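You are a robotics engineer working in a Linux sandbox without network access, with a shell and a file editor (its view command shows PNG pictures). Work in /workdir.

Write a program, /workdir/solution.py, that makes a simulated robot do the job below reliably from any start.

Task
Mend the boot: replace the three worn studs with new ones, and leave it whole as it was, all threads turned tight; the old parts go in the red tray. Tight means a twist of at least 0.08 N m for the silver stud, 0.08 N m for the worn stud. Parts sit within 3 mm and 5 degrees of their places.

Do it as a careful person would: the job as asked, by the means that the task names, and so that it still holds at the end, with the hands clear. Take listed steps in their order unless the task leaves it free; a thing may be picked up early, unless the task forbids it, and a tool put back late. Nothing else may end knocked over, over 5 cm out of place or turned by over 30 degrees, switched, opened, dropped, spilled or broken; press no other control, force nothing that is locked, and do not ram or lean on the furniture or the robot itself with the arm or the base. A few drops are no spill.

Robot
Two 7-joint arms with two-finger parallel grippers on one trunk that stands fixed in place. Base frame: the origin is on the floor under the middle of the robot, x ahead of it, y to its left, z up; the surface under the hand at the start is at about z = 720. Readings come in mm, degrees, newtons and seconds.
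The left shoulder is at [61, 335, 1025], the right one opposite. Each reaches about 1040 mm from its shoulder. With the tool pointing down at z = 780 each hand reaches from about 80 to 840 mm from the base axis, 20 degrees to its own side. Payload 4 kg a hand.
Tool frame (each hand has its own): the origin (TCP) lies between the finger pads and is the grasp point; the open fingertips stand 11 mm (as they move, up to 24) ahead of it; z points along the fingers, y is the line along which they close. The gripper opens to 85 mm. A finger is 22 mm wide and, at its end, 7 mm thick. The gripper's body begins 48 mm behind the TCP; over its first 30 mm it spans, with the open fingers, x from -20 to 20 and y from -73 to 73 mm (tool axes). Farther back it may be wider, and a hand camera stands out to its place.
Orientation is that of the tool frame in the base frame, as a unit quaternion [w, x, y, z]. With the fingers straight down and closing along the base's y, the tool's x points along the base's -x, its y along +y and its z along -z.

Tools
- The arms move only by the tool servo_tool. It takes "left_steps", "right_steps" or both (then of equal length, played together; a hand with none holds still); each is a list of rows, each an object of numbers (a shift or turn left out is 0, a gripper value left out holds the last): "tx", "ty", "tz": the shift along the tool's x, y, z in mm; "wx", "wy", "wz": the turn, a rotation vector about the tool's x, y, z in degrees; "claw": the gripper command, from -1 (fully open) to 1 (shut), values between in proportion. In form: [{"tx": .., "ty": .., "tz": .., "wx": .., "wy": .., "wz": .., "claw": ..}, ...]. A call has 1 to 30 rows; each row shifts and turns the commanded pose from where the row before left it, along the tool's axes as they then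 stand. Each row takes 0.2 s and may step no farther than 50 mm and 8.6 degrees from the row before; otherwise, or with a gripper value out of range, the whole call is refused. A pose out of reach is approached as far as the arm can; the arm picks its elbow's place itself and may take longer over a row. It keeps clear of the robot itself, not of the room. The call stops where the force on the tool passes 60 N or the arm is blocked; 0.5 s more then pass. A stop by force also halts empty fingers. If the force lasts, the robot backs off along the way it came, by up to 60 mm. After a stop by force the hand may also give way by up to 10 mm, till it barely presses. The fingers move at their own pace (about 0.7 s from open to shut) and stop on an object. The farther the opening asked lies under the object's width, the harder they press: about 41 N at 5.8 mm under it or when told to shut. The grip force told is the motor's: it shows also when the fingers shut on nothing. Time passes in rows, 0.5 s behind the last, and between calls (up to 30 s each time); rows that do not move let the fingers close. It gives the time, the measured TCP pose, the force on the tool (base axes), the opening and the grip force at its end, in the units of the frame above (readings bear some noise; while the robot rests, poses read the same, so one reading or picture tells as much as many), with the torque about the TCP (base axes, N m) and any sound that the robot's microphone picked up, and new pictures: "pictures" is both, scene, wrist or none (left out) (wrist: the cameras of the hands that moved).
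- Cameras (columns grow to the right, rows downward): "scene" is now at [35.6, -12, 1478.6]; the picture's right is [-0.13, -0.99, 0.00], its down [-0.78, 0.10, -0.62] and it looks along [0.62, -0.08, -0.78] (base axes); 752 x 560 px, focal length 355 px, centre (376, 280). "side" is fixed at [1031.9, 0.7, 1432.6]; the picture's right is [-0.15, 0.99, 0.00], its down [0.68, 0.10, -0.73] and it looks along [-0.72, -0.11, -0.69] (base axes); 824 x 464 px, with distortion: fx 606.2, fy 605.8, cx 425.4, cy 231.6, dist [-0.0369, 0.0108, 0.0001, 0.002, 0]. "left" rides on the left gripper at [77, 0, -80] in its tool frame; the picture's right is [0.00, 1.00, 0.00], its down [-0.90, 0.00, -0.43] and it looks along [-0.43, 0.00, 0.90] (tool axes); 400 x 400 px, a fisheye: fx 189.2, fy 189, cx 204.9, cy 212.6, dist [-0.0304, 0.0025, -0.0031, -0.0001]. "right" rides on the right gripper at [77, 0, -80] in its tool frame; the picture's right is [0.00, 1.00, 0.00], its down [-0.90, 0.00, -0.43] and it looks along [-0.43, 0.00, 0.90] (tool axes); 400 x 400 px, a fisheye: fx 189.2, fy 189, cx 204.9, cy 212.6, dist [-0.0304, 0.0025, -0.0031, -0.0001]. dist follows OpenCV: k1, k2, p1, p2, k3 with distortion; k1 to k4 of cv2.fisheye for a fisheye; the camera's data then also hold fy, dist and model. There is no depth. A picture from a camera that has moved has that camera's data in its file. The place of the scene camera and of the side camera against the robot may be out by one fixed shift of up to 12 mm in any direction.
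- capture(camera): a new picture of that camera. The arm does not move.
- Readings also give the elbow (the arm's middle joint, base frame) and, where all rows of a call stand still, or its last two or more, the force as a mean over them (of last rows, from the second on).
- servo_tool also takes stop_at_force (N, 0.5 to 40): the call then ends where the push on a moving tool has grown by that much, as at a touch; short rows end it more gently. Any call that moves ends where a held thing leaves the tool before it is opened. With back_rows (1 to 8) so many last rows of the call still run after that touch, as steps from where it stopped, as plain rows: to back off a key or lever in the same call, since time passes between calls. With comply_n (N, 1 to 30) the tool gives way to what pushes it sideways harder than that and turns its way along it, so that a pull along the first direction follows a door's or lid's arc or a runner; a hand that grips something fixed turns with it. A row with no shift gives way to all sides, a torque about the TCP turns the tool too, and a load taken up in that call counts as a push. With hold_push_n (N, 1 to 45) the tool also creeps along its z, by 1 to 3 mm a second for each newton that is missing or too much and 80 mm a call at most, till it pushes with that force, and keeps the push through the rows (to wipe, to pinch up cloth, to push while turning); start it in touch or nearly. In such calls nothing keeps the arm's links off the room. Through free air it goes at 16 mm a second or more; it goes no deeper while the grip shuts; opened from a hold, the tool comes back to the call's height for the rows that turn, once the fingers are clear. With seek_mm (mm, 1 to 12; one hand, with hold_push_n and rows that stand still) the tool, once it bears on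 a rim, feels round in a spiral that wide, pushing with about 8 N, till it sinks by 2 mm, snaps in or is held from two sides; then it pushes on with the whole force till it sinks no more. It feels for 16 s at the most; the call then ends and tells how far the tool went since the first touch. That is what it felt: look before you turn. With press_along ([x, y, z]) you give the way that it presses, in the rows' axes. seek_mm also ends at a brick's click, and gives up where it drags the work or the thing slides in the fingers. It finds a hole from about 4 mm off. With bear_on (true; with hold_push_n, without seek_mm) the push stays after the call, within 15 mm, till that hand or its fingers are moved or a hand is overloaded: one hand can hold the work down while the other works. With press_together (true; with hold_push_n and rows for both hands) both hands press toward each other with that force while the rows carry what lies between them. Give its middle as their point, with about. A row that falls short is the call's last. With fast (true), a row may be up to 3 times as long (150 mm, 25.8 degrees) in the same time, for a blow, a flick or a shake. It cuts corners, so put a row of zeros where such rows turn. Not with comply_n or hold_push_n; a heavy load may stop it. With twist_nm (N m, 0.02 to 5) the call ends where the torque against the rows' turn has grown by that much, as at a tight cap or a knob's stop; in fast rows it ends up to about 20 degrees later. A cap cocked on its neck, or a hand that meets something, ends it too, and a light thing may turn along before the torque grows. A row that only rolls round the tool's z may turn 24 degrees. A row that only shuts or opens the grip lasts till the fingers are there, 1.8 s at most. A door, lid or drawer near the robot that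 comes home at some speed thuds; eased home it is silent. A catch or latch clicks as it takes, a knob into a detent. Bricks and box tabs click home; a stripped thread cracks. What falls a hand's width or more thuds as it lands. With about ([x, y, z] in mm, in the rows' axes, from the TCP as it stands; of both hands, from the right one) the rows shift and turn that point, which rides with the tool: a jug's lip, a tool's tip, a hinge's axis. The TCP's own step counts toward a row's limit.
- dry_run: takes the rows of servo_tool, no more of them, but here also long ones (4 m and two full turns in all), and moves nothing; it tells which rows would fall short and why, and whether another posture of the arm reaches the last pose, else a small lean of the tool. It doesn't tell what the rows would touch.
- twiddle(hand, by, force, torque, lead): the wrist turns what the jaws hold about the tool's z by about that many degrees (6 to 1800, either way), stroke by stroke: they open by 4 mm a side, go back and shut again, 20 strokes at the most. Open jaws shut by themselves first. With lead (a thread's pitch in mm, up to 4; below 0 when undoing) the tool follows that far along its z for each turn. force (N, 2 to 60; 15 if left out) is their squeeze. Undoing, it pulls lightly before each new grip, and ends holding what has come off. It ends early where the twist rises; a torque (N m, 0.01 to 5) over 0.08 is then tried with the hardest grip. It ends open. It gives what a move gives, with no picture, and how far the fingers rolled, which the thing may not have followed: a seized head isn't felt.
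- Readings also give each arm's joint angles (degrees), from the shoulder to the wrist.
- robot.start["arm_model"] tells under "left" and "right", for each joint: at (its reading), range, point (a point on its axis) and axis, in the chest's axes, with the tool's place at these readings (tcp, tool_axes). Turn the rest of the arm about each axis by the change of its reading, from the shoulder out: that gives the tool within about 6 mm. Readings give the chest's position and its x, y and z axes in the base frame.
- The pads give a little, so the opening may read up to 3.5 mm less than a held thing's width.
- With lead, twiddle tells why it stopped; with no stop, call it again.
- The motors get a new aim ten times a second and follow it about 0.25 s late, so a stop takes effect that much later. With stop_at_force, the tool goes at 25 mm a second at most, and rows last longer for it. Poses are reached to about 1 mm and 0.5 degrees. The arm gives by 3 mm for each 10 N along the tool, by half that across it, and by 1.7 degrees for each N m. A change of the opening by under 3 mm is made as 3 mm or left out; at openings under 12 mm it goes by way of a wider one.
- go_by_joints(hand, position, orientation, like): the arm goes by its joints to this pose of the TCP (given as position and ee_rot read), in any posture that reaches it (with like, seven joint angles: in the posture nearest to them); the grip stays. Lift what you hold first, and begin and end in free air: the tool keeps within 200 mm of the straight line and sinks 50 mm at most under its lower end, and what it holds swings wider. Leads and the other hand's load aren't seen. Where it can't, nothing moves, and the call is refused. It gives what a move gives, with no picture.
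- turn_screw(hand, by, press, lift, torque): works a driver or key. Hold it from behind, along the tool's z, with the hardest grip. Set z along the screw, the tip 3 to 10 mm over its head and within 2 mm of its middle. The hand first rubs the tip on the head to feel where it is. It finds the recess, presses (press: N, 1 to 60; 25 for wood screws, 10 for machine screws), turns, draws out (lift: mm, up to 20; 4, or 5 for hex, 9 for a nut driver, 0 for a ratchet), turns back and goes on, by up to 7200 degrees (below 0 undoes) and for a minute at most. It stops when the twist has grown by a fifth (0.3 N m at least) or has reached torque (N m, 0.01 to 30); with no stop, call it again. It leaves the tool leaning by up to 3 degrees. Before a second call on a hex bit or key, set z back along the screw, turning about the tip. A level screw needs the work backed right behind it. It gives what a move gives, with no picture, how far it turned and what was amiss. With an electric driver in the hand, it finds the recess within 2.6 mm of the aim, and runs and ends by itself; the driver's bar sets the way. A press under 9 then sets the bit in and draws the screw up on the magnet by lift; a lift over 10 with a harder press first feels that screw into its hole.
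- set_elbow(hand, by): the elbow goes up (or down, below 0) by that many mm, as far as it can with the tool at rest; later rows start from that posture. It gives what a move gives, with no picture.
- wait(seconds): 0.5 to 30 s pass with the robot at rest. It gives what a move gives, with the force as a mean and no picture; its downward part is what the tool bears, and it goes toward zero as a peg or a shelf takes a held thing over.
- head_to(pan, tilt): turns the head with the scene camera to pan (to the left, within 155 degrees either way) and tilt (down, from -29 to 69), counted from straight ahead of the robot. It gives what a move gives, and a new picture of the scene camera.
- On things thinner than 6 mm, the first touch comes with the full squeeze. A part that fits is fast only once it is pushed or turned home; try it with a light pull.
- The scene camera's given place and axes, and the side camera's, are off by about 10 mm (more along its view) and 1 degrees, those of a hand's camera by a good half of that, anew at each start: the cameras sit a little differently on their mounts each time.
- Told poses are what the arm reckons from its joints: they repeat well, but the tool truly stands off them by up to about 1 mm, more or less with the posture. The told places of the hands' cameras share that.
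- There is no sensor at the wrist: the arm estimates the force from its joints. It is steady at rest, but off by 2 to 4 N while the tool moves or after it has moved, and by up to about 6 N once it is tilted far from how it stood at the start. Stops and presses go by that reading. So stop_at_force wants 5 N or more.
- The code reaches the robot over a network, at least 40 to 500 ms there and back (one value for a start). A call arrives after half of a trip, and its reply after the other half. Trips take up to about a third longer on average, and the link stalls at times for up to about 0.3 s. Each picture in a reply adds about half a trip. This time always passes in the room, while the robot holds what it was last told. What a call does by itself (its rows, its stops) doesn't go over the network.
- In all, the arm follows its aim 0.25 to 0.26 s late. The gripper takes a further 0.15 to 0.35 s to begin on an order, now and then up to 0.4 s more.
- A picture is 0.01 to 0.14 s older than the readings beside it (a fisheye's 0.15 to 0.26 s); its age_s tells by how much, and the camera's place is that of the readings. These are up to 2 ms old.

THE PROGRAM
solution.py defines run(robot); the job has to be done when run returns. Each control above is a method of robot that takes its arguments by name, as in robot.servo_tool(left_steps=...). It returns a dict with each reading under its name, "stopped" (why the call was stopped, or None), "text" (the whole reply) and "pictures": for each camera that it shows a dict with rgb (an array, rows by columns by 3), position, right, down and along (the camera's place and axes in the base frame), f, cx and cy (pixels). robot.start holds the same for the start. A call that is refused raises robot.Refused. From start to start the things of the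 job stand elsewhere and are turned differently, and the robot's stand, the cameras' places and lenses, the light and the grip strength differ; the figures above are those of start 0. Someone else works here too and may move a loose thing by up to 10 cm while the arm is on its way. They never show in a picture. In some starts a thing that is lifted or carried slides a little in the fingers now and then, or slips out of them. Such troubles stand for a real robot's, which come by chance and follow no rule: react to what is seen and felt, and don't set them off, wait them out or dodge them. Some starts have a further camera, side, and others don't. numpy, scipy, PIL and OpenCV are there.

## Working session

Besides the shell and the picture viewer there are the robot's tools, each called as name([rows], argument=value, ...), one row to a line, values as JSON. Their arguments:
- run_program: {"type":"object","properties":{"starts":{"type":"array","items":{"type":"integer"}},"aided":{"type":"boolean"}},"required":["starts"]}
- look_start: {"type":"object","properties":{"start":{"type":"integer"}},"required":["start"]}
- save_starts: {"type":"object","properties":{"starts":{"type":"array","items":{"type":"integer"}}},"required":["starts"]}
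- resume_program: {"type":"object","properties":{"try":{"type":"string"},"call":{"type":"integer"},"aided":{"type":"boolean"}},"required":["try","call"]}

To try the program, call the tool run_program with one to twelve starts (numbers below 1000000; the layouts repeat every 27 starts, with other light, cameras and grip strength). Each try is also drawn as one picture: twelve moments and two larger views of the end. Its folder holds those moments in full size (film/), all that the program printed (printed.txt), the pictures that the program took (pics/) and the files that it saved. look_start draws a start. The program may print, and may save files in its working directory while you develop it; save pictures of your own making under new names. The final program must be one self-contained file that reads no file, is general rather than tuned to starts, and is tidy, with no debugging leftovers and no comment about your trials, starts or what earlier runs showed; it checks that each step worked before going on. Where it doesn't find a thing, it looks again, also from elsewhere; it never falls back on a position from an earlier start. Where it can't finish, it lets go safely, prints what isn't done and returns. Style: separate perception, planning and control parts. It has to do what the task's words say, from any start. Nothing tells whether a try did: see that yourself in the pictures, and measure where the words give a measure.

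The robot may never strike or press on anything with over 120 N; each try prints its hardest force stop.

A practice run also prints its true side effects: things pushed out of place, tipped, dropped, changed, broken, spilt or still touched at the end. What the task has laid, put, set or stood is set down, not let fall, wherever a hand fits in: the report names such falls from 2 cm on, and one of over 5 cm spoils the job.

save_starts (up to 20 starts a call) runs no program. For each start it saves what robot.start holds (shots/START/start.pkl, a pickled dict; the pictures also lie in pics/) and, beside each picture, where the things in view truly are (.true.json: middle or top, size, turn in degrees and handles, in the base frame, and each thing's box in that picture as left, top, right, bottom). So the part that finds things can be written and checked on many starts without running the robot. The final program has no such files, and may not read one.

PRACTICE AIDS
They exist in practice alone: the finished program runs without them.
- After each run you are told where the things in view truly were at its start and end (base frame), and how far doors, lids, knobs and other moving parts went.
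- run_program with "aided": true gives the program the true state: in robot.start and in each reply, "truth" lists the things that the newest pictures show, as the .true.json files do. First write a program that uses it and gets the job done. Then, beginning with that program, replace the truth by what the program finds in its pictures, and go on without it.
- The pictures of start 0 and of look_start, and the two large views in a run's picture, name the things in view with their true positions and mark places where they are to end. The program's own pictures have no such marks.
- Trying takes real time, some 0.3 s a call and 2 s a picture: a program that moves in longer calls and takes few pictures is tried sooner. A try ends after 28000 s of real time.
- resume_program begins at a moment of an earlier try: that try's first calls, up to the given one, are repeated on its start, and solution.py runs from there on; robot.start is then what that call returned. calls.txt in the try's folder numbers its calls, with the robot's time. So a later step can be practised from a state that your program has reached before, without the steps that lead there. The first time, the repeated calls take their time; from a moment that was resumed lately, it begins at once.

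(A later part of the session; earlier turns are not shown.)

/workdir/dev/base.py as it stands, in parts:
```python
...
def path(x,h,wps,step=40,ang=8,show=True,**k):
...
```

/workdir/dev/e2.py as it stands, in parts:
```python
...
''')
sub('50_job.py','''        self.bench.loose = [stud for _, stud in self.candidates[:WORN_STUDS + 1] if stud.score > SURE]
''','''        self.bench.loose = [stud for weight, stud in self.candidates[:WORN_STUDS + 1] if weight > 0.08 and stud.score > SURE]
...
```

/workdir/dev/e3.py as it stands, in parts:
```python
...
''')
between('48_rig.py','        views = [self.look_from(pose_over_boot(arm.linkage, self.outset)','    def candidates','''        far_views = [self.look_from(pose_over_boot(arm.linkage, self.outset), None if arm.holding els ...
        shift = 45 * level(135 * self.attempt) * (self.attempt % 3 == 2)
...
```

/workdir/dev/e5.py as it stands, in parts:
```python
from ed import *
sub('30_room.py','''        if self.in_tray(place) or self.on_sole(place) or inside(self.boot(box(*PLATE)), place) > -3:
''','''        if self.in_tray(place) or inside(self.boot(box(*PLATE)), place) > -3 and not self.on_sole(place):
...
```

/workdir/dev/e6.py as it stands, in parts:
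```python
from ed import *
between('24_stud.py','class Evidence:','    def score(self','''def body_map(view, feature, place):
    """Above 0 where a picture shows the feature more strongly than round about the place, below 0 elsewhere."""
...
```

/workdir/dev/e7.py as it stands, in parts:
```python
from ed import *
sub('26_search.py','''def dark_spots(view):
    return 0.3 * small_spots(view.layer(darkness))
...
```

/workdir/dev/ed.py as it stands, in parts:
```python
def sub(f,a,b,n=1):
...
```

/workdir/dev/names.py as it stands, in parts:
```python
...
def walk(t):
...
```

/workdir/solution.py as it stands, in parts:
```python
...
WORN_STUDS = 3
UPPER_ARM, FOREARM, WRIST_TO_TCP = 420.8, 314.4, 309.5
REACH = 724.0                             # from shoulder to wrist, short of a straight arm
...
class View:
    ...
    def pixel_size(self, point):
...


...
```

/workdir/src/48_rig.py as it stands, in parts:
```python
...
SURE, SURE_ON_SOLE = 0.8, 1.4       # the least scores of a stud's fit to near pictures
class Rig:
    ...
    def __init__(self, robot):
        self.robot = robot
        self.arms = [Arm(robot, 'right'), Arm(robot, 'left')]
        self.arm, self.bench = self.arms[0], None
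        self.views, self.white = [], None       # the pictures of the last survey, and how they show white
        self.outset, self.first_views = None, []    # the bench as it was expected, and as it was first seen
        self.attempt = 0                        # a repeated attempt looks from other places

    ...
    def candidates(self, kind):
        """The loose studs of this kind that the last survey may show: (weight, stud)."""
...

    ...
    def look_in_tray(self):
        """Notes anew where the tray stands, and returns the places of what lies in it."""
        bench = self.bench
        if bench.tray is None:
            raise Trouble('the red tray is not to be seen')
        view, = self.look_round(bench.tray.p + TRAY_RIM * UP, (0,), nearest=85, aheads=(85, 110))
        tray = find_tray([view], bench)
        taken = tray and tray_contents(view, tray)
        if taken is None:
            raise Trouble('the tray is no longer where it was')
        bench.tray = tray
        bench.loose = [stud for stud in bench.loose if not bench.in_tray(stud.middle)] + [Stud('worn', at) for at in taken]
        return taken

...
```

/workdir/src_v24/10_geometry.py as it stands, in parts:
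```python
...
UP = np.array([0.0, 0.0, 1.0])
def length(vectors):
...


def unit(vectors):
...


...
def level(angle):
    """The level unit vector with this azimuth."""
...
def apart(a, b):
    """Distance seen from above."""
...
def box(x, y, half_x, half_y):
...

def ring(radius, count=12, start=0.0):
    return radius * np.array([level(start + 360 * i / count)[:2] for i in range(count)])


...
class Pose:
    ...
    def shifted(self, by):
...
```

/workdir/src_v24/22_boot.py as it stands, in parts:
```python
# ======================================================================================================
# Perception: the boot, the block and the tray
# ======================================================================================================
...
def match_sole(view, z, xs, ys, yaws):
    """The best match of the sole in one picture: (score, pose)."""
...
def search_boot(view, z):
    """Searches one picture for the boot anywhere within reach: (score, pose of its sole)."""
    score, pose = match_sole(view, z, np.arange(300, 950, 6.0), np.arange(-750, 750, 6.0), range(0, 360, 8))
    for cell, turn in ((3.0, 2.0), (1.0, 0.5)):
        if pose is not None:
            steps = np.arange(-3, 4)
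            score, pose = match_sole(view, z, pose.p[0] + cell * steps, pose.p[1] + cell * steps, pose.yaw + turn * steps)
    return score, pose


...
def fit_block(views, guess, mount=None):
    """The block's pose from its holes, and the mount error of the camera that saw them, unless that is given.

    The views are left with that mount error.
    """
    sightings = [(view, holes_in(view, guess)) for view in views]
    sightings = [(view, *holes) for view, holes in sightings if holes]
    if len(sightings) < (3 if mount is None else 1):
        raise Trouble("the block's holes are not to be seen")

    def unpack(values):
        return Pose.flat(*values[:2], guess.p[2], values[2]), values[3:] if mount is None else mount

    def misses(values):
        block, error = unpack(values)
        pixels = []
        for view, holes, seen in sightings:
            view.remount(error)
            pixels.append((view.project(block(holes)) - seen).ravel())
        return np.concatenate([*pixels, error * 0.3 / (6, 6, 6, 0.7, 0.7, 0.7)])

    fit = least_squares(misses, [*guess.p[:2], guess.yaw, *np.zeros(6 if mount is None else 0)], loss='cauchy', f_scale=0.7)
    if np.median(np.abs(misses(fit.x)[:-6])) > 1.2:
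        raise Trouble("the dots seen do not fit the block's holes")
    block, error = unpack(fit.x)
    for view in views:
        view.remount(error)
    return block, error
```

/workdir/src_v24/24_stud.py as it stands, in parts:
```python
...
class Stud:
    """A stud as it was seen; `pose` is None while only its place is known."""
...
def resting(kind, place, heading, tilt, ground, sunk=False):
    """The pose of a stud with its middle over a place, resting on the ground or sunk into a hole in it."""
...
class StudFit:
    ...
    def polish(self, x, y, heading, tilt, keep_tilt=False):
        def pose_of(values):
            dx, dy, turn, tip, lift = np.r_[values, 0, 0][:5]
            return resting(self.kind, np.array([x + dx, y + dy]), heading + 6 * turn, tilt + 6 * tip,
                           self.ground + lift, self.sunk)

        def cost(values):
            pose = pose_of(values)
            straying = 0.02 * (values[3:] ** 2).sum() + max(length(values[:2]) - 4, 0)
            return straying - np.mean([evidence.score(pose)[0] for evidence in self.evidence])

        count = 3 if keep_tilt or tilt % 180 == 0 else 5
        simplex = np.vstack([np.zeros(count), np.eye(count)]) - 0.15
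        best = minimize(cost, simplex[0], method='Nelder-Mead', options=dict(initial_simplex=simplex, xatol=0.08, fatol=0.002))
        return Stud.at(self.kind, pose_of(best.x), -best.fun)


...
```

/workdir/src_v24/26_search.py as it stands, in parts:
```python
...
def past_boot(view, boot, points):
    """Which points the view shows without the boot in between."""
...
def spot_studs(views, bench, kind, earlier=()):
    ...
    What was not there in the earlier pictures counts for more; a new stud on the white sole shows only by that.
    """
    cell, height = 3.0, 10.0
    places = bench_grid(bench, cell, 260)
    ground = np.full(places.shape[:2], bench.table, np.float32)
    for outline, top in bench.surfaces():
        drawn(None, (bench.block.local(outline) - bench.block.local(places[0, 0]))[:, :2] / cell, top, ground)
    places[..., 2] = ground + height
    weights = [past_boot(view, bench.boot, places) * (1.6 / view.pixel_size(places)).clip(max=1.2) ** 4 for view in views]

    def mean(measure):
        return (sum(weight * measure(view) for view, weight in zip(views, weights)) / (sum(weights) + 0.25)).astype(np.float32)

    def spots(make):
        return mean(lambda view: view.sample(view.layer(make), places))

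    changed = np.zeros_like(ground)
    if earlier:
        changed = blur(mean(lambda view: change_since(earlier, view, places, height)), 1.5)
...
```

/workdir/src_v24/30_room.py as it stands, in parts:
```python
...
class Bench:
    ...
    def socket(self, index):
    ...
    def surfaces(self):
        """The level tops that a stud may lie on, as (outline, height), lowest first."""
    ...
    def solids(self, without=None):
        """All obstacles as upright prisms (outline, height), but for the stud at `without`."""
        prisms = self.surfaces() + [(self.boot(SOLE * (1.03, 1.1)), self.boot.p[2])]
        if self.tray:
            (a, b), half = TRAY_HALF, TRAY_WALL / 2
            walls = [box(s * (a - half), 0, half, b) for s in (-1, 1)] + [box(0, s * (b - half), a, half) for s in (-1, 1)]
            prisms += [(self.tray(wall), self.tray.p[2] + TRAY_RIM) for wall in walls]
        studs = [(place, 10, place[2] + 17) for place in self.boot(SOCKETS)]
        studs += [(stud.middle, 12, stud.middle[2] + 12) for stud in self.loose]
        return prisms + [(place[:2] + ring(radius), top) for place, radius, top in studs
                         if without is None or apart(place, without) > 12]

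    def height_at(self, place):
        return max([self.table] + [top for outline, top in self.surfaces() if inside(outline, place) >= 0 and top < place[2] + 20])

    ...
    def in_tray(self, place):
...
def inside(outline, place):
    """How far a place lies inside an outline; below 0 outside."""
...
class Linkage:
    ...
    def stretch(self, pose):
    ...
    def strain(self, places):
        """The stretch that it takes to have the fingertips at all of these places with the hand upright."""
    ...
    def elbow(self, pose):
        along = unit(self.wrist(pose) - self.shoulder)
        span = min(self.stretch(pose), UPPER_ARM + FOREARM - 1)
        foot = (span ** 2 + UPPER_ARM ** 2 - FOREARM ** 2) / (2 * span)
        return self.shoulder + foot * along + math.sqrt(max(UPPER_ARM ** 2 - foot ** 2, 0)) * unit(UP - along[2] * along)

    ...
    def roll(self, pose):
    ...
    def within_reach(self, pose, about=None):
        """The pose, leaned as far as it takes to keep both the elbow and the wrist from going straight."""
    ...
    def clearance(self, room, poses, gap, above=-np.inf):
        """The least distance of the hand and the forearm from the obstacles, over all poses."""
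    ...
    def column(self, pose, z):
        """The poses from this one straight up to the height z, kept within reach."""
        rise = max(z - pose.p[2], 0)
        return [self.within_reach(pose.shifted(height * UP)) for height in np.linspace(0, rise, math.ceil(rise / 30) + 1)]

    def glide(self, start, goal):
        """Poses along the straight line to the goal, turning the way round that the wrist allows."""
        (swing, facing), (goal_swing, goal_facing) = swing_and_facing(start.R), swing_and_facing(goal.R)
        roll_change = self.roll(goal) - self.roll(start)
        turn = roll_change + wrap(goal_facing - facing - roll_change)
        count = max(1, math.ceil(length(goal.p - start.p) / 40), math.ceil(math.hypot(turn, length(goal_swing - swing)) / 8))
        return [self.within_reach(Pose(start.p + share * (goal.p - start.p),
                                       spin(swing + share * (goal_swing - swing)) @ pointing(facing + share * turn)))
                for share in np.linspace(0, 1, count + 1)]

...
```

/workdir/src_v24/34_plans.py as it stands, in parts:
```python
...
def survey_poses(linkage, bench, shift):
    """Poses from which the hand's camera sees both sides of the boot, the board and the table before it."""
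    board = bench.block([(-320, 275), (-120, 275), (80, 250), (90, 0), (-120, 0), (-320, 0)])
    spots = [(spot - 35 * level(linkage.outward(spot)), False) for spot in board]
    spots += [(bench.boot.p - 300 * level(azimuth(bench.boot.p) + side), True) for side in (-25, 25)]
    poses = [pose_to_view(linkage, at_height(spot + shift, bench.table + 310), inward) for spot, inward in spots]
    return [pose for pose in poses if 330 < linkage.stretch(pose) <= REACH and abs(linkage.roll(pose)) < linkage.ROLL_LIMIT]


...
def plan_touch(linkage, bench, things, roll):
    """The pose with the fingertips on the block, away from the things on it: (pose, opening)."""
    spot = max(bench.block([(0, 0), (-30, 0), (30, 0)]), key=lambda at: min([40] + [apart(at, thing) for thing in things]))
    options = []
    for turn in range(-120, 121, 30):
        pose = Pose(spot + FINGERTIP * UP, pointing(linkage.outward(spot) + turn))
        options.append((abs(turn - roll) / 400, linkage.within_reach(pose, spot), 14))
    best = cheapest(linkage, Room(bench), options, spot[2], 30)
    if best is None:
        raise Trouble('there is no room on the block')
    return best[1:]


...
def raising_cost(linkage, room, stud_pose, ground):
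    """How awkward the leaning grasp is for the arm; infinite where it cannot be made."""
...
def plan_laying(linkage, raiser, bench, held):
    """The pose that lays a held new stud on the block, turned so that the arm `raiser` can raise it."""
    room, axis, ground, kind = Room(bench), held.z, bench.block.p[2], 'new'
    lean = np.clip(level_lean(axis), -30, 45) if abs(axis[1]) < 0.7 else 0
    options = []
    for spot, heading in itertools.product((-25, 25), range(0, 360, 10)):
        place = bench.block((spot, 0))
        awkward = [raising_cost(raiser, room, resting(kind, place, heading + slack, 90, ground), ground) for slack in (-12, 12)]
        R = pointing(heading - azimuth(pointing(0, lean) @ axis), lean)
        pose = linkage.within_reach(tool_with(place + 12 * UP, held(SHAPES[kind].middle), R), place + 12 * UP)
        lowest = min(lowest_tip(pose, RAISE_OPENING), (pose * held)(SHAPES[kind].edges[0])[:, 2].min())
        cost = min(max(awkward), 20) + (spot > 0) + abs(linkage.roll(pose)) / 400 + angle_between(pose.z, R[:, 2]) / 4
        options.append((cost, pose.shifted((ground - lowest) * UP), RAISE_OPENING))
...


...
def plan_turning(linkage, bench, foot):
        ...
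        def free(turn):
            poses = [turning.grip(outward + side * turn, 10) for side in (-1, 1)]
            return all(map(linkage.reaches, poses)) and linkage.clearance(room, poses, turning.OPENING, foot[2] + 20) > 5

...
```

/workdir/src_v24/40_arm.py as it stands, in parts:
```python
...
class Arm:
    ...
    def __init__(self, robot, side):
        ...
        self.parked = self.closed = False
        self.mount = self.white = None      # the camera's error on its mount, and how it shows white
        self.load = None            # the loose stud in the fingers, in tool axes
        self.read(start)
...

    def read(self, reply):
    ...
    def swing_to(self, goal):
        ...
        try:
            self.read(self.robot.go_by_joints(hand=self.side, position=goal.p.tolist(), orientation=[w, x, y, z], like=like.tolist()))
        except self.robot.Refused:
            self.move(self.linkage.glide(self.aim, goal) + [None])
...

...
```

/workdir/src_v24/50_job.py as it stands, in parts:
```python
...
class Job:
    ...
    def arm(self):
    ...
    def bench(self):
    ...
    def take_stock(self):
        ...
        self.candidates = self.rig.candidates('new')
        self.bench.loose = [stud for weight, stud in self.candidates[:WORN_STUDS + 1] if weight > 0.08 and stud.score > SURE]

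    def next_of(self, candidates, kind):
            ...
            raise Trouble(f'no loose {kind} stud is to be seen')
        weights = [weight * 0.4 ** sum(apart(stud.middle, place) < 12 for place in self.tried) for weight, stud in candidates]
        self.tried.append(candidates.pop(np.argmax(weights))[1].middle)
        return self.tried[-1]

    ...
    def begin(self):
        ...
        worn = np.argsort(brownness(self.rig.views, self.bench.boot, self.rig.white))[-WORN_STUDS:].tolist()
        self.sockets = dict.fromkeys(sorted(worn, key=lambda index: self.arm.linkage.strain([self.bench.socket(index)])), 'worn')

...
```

```bash
cd /workdir; python - <<'P'
import sys; sys.path.insert(0,'dev')
from ed import sub
S=''
sub(S+'22_boot.py',"# Perception: the boot, the block and the tray","# Perception: the boot and the block")
sub(S+'22_boot.py',"""            steps = np.arange(-3, 4)
            score, pose = match_sole(view, z, pose.p[0] + cell * steps, pose.p[1] + cell * steps, pose.yaw + turn * steps)""",
"""            steps = np.arange(-3, 4)
            xs, ys = pose.p[:2, None] + cell * steps
            score, pose = match_sole(view, z, xs, ys, pose.yaw + turn * steps)""")
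sub(S+'22_boot.py',"""    fit = least_squares(misses, [*guess.p[:2], guess.yaw, *np.zeros(6 if mount is None else 0)], loss='cauchy', f_scale=0.7)""",
"""    start = [*guess.p[:2], guess.yaw, *np.zeros(6 if mount is None else 0)]
    fit = least_squares(misses, start, loss='cauchy', f_scale=0.7)""")
sub(S+'24_stud.py',"""        best = minimize(cost, simplex[0], method='Nelder-Mead', options=dict(initial_simplex=simplex, xatol=0.08, fatol=0.002))""",
"""        options = dict(initial_simplex=simplex, xatol=0.08, fatol=0.002)
        best = minimize(cost, simplex[0], method='Nelder-Mead', options=options)""")
sub(S+'26_search.py',"""    weights = [past_boot(view, bench.boot, places) * (1.6 / view.pixel_size(places)).clip(max=1.2) ** 4 for view in views]
""","""    weights = [past_boot(view, bench.boot, places) * (1.6 / view.pixel_size(places)).clip(max=1.2) ** 4
               for view in views]
""")
sub(S+'26_search.py',"""        return (sum(weight * measure(view) for view, weight in zip(views, weights)) / (sum(weights) + 0.25)).astype(np.float32)""",
"""        total = sum(weight * measure(view) for view, weight in zip(views, weights))
        return (total / (sum(weights) + 0.25)).astype(np.float32)""")
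sub(S+'30_room.py',"""            walls = [box(s * (a - half), 0, half, b) for s in (-1, 1)] + [box(0, s * (b - half), a, half) for s in (-1, 1)]
""","""            walls = [box(side * (a - half), 0, half, b) for side in (-1, 1)]
            walls += [box(0, side * (b - half), a, half) for side in (-1, 1)]
""")
sub(S+'30_room.py',"""        return max([self.table] + [top for outline, top in self.surfaces() if inside(outline, place) >= 0 and top < place[2] + 20])""",
"""        tops = [top for outline, top in self.surfaces() if inside(outline, place) >= 0 and top < place[2] + 20]
        return max([self.table, *tops])""")
sub(S+'30_room.py',"""        return self.shoulder + foot * along + math.sqrt(max(UPPER_ARM ** 2 - foot ** 2, 0)) * unit(UP - along[2] * along)""",
"""        rise = math.sqrt(max(UPPER_ARM ** 2 - foot ** 2, 0))
        return self.shoulder + foot * along + rise * unit(UP - along[2] * along)""")
sub(S+'30_room.py',"""        return [self.within_reach(pose.shifted(height * UP)) for height in np.linspace(0, rise, math.ceil(rise / 30) + 1)]""",
"""        heights = np.linspace(0, rise, math.ceil(rise / 30) + 1)
        return [self.within_reach(pose.shifted(height * UP)) for height in heights]""")
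sub(S+'30_room.py',"""        count = max(1, math.ceil(length(goal.p - start.p) / 40), math.ceil(math.hypot(turn, length(goal_swing - swing)) / 8))""",
"""        angle = math.hypot(turn, length(goal_swing - swing))
        count = max(1, math.ceil(length(goal.p - start.p) / 40), math.ceil(angle / 8))""")
sub(S+'34_plans.py',"""    return [pose for pose in poses if 330 < linkage.stretch(pose) <= REACH and abs(linkage.roll(pose)) < linkage.ROLL_LIMIT]""",
"""    return [pose for pose in poses
            if 330 < linkage.stretch(pose) <= REACH and abs(linkage.roll(pose)) < linkage.ROLL_LIMIT]""")
sub(S+'34_plans.py',"""    spot = max(bench.block([(0, 0), (-30, 0), (30, 0)]), key=lambda at: min([40] + [apart(at, thing) for thing in things]))""",
"""    spots = bench.block([(0, 0), (-30, 0), (30, 0)])
    spot = max(spots, key=lambda at: min([40] + [apart(at, thing) for thing in things]))""")
sub(S+'34_plans.py',"""        awkward = [raising_cost(raiser, room, resting(kind, place, heading + slack, 90, ground), ground) for slack in (-12, 12)]""",
"""        awkward = [raising_cost(raiser, room, resting(kind, place, heading + slack, 90, ground), ground)
                   for slack in (-12, 12)]""")
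sub(S+'34_plans.py',"""            return all(map(linkage.reaches, poses)) and linkage.clearance(room, poses, turning.OPENING, foot[2] + 20) > 5""",
"""            return (all(map(linkage.reaches, poses))
                    and linkage.clearance(room, poses, turning.OPENING, foot[2] + 20) > 5)""")
sub(S+'40_arm.py',"""            self.read(self.robot.go_by_joints(hand=self.side, position=goal.p.tolist(), orientation=[w, x, y, z], like=like.tolist()))""",
"""            self.read(self.robot.go_by_joints(hand=self.side, position=goal.p.tolist(), orientation=[w, x, y, z],
                                              like=like.tolist()))""")
sub(S+'48_rig.py',"""        bench.loose = [stud for stud in bench.loose if not bench.in_tray(stud.middle)] + [Stud('worn', at) for at in taken]""",
"""        bench.loose = [stud for stud in bench.loose if not bench.in_tray(stud.middle)]
        bench.loose += [Stud('worn', place) for place in taken]""")
sub(S+'50_job.py',"""        self.bench.loose = [stud for weight, stud in self.candidates[:WORN_STUDS + 1] if weight > 0.08 and stud.score > SURE]""",
"""        self.bench.loose = [stud for weight, stud in self.candidates[:WORN_STUDS + 1]
                            if weight > 0.08 and stud.score > SURE]""")
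sub(S+'50_job.py',"""        weights = [weight * 0.4 ** sum(apart(stud.middle, place) < 12 for place in self.tried) for weight, stud in candidates]""",
"""        weights = [weight * 0.4 ** sum(apart(stud.middle, place) < 12 for place in self.tried)
                   for weight, stud in candidates]""")
sub(S+'50_job.py',"""        self.sockets = dict.fromkeys(sorted(worn, key=lambda index: self.arm.linkage.strain([self.bench.socket(index)])), 'worn')""",
"""        worn.sort(key=lambda index: self.arm.linkage.strain([self.bench.socket(index)]))
        self.sockets = dict.fromkeys(worn, 'worn')""")
sub('10_geometry.py',"""def ring(radius, count=12, start=0.0):
    return radius * np.array([level(start + 360 * i / count)[:2] for i in range(count)])""",
"""def ring(radius, count=12):
    return radius * np.array([level(360 * i / count)[:2] for i in range(count)])""")
sub('40_arm.py',"""        self.mount = self.white = None      # the camera's error on its mount, and how it shows white
        self.load = None            # the loose stud in the fingers, in tool axes""",
"""        self.mount = self.white = None      # the camera's error on its mount, and how it shows white
        self.load = None                    # the loose stud in the fingers, in tool axes""")
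sub('48_rig.py',"""        self.views, self.white = [], None       # the pictures of the last survey, and how they show white
        self.outset, self.first_views = None, []    # the bench as it was expected, and as it was first seen
        self.attempt = 0                        # a repeated attempt looks from other places""",
"""        self.views, self.white = [], None           # the pictures of the last survey, and how they show white
        self.outset, self.first_views = None, []    # the bench as it was expected, and as it was first seen
        self.attempt = 0                            # a repeated attempt looks from other places""")
P
python - <<'P'
import ast,glob
src='\n'.join(open(f).read() for f in sorted(glob.glob('/workdir/src/*.py')))
for n in ast.walk(ast.parse(src)):
    if isinstance(n,ast.Call) and getattr(n.func,'id','')=='ring' and (len(n.args)>2 or n.keywords): print('ring3',n.lineno)
P
awk 'length>120{print FILENAME":"FNR}' src/*.py; ./build.sh; python -c "import solution; print('ok')"; python -m pyflakes solution.py 2>&1 | head; wc -l solution.py; ls dev; cat dev/hook_log.py dev/hook_trace.py | head -120
```

```text
ok
python3.13: No module named pyflakes
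2132 solution.py
base.py
cal0.py
cam.py
d16.py
d20.py
data.py
ds
ds.py
e1.py
e2.py
e3.py
e4.py
e5.py
e6.py
e7.py
ed.py
f0.txt
f1.txt
hook_data.py
hook_data2.py
hook_data3.py
hook_drop.py
hook_log.py
hook_trace.py
l0.txt
l1.txt
land.pkl
lib.py
mk_ds.py
mk_land.py
mk_tray.py
mont.py
names.py
rep.py
sole.pkl
sole_far.pkl
synth.py
t_boot0.py
t_cal.py
t_ch2.py
t_change.py
t_chroma.py
t_ct.py
t_f22.py
t_find.py
t_kind.py
t_kind2.py
t_land.py
t_miss.py
t_near.py
t_near2.py
t_new.py
t_pick.py
t_rust.py
t_search.py
t_seat.py
t_seat2.py
t_sock.py
t_sock2.py
t_sole.py
t_sole2.py
t_sole3.py
t_sole4.py
t_sole5.py
t_sole6.py
t_sole7.py
t_stud.py
t_tray.py
t_tray2.py
t_tray3.py
tray.pkl
x_reach.py
# ---- dev only: logging wrapper
import pickle, traceback, time
import builtins
_out = []
def note(*a): _out.append(' '.join(str(v) for v in a))
class Spy:
    def __init__(s, robot):
        s._r = robot; s.start = robot.start; s.Refused = robot.Refused; s.log = []; s.tag = ''; s.last = dict(robot.start); s.verbose = True
    def __getattr__(s, name):
        f = getattr(s._r, name)
        def call(**k):
            o = f(**k)
            s.last.update({a: b for a, b in o.items() if a not in ('pictures', 'truth', 'text')})
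            for cam, pic in (o.get('pictures') or {}).items():
                s.log.append(dict(tag=s.tag, cam=cam, pic=pic, truth=o.get('truth'), state={a: b for a, b in s.last.items() if a.startswith(('left', 'right', 'time'))}))
            if s.verbose and name != 'capture':
                h = k.get('hand') or ('left' if 'left_steps' in k else 'right')
                note('  .', name[:5], h[0], len(k.get(h + '_steps', [])), {a: b for a, b in k.items() if 'steps' not in a and a != 'hand'} or '', 't', o.get('time_s'), o.get(h + '_position'), 'F', o.get(h + '_ft_force'), 'Mz', (o.get(h + '_moment') or [0] * 3)[2], 'g', o.get(h + '_finger_gap'), 'J', [round(v) for v in o.get(h + '_joint angles', [])], (o['stopped'] or '')[:110], o.get('sound') or '')
            return o
        return call
    def save(s): pickle.dump(s.log, open('log.pkl', 'wb')); open('trace.txt', 'w').write('\n'.join(_out) + '\n')
def _traced(owner, name, show=None):
    f = getattr(owner, name) if owner else globals()[name]
    def g(*a, **k):
        if owner in (Job, Rig): note('>>', name, *[x for x in a[1:] if isinstance(x, (int, str))]); SPY.tag = name
        elif owner is None and not show: note(' >', name)
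        try: r = f(*a, **k)
        except Trouble as t: note('!!', name, t); raise
        except Exception: note('!!', name, 'EXC', traceback.format_exc()[-700:]); raise
        if show: note('  =', name, show(r, *a))
        return r
    if owner: setattr(owner, name, g)
    else: globals()[name] = g
def _st(s, *a): return s and f'{s.kind} {s.middle.round(1)} h{wrap(s.heading):.0f} t{s.tilt:.0f} s{s.score:.2f}'
def _po(p): return f'{p.p.round(1)} f{swing_and_facing(p.R)[1]:.0f} lean{angle_between(p.z, -UP):.0f}'
for n in 'take_stock pick lay_on_block raise_stud stand_new_stud put_in_tray count_strays clear_stray reach_stud remove_worn bring_new resume_new advance begin review recover end'.split(): _traced(Job, n)
for n in 'find_bench measure_camera feel_block survey still_there look_in_tray check_tray inspect_socket'.split(): _traced(Rig, n)
_traced(Rig, 'examine', _st)
for n in ('stand_in_hole', 'unscrew', 'start_thread', 'descend'): _traced(None, n)
_traced(None, 'tighten', lambda r, *a: r); _traced(None, 'seated', lambda r, *a: r); _traced(None, 'touch_down', lambda r, *a: round(r, 1))
_traced(StudFit, 'follow', _st); _traced(None, 'plan_turning', lambda r, *a: (r.lean, round(r.low), round(r.high)))
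_traced(None, 'fit_loose_stud', _st); _traced(None, 'fit_seated_stud', _st)
_traced(None, 'find_studs', lambda r, *a: [f'{w:.2f} ' + (_st(s) if s.pose else str(s.middle.round())) for w, s in r[:5]]); _traced(None, 'plan_pick', lambda r, *a: r and (round(r[0], 1), _po(r[1]), round(r[2]))); _traced(None, 'plan_laying', lambda r, *a: _po(r))
_traced(None, 'plan_drop', lambda r, *a: _po(r[0])); _traced(None, 'plan_standing', lambda r, *a: _po(r[0])); _traced(None, 'find_tray', lambda r, *a: r and (r.p.round(1), round(r.yaw)))
_traced(None, 'tray_contents', lambda r, *a: r and np.round(r).tolist()); _traced(None, 'empty_socket', lambda r, v, p: r is not None and (r.round(1), (r - p).round(1)))
_traced(None, 'fit_block', lambda r, *a: (r[0].p.round(1), round(r[0].yaw, 1), r[1].round(1))); _traced(None, 'search_boot', lambda r, *a: (round(r[0], 2), r[1] and r[1].p.round(1)))
_traced(None, 'brownness', lambda r, *a: r.round(2))
_traced(None, 'comes_free', lambda r, *a: r)
def _inhand(arm, why):
    if not arm.holding or 'truth' not in SPY.start: return
    tag = SPY.tag; SPY.tag = 'held ' + why
    o = arm.robot.capture(camera=arm.side); SPY.tag = tag
    S = [t for t in o.get('truth') or [] if t['name'] in ('silver stud', 'worn stud')]
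    t = min(S, key=lambda t: length(np.array(t['centre']) - arm.pose.p), default=None)
    note('  = held', why, t and (arm.pose.local(np.array(t['centre'])).round(1), t['tilt']), 'thought', arm.load and (arm.load.middle.round(1), round(angle_between(arm.pose.R @ arm.load.pose.z, UP))))
_g = Job.gripped
def _gr(s, stud): _g(s, stud); _inhand(s.arm, 'grip')
Job.gripped = _gr
_tr = Arm.travel
def _trav(s, *a, **k): _tr(s, *a, **k); _inhand(s, 'travel')
Arm.travel = _trav
_run = run
def run(robot):
    global SPY
    SPY = Spy(robot)
    try: _run(SPY)
    except Exception: t = traceback.format_exc(); note(t); print(t[-500:])
    finally: SPY.save()
```

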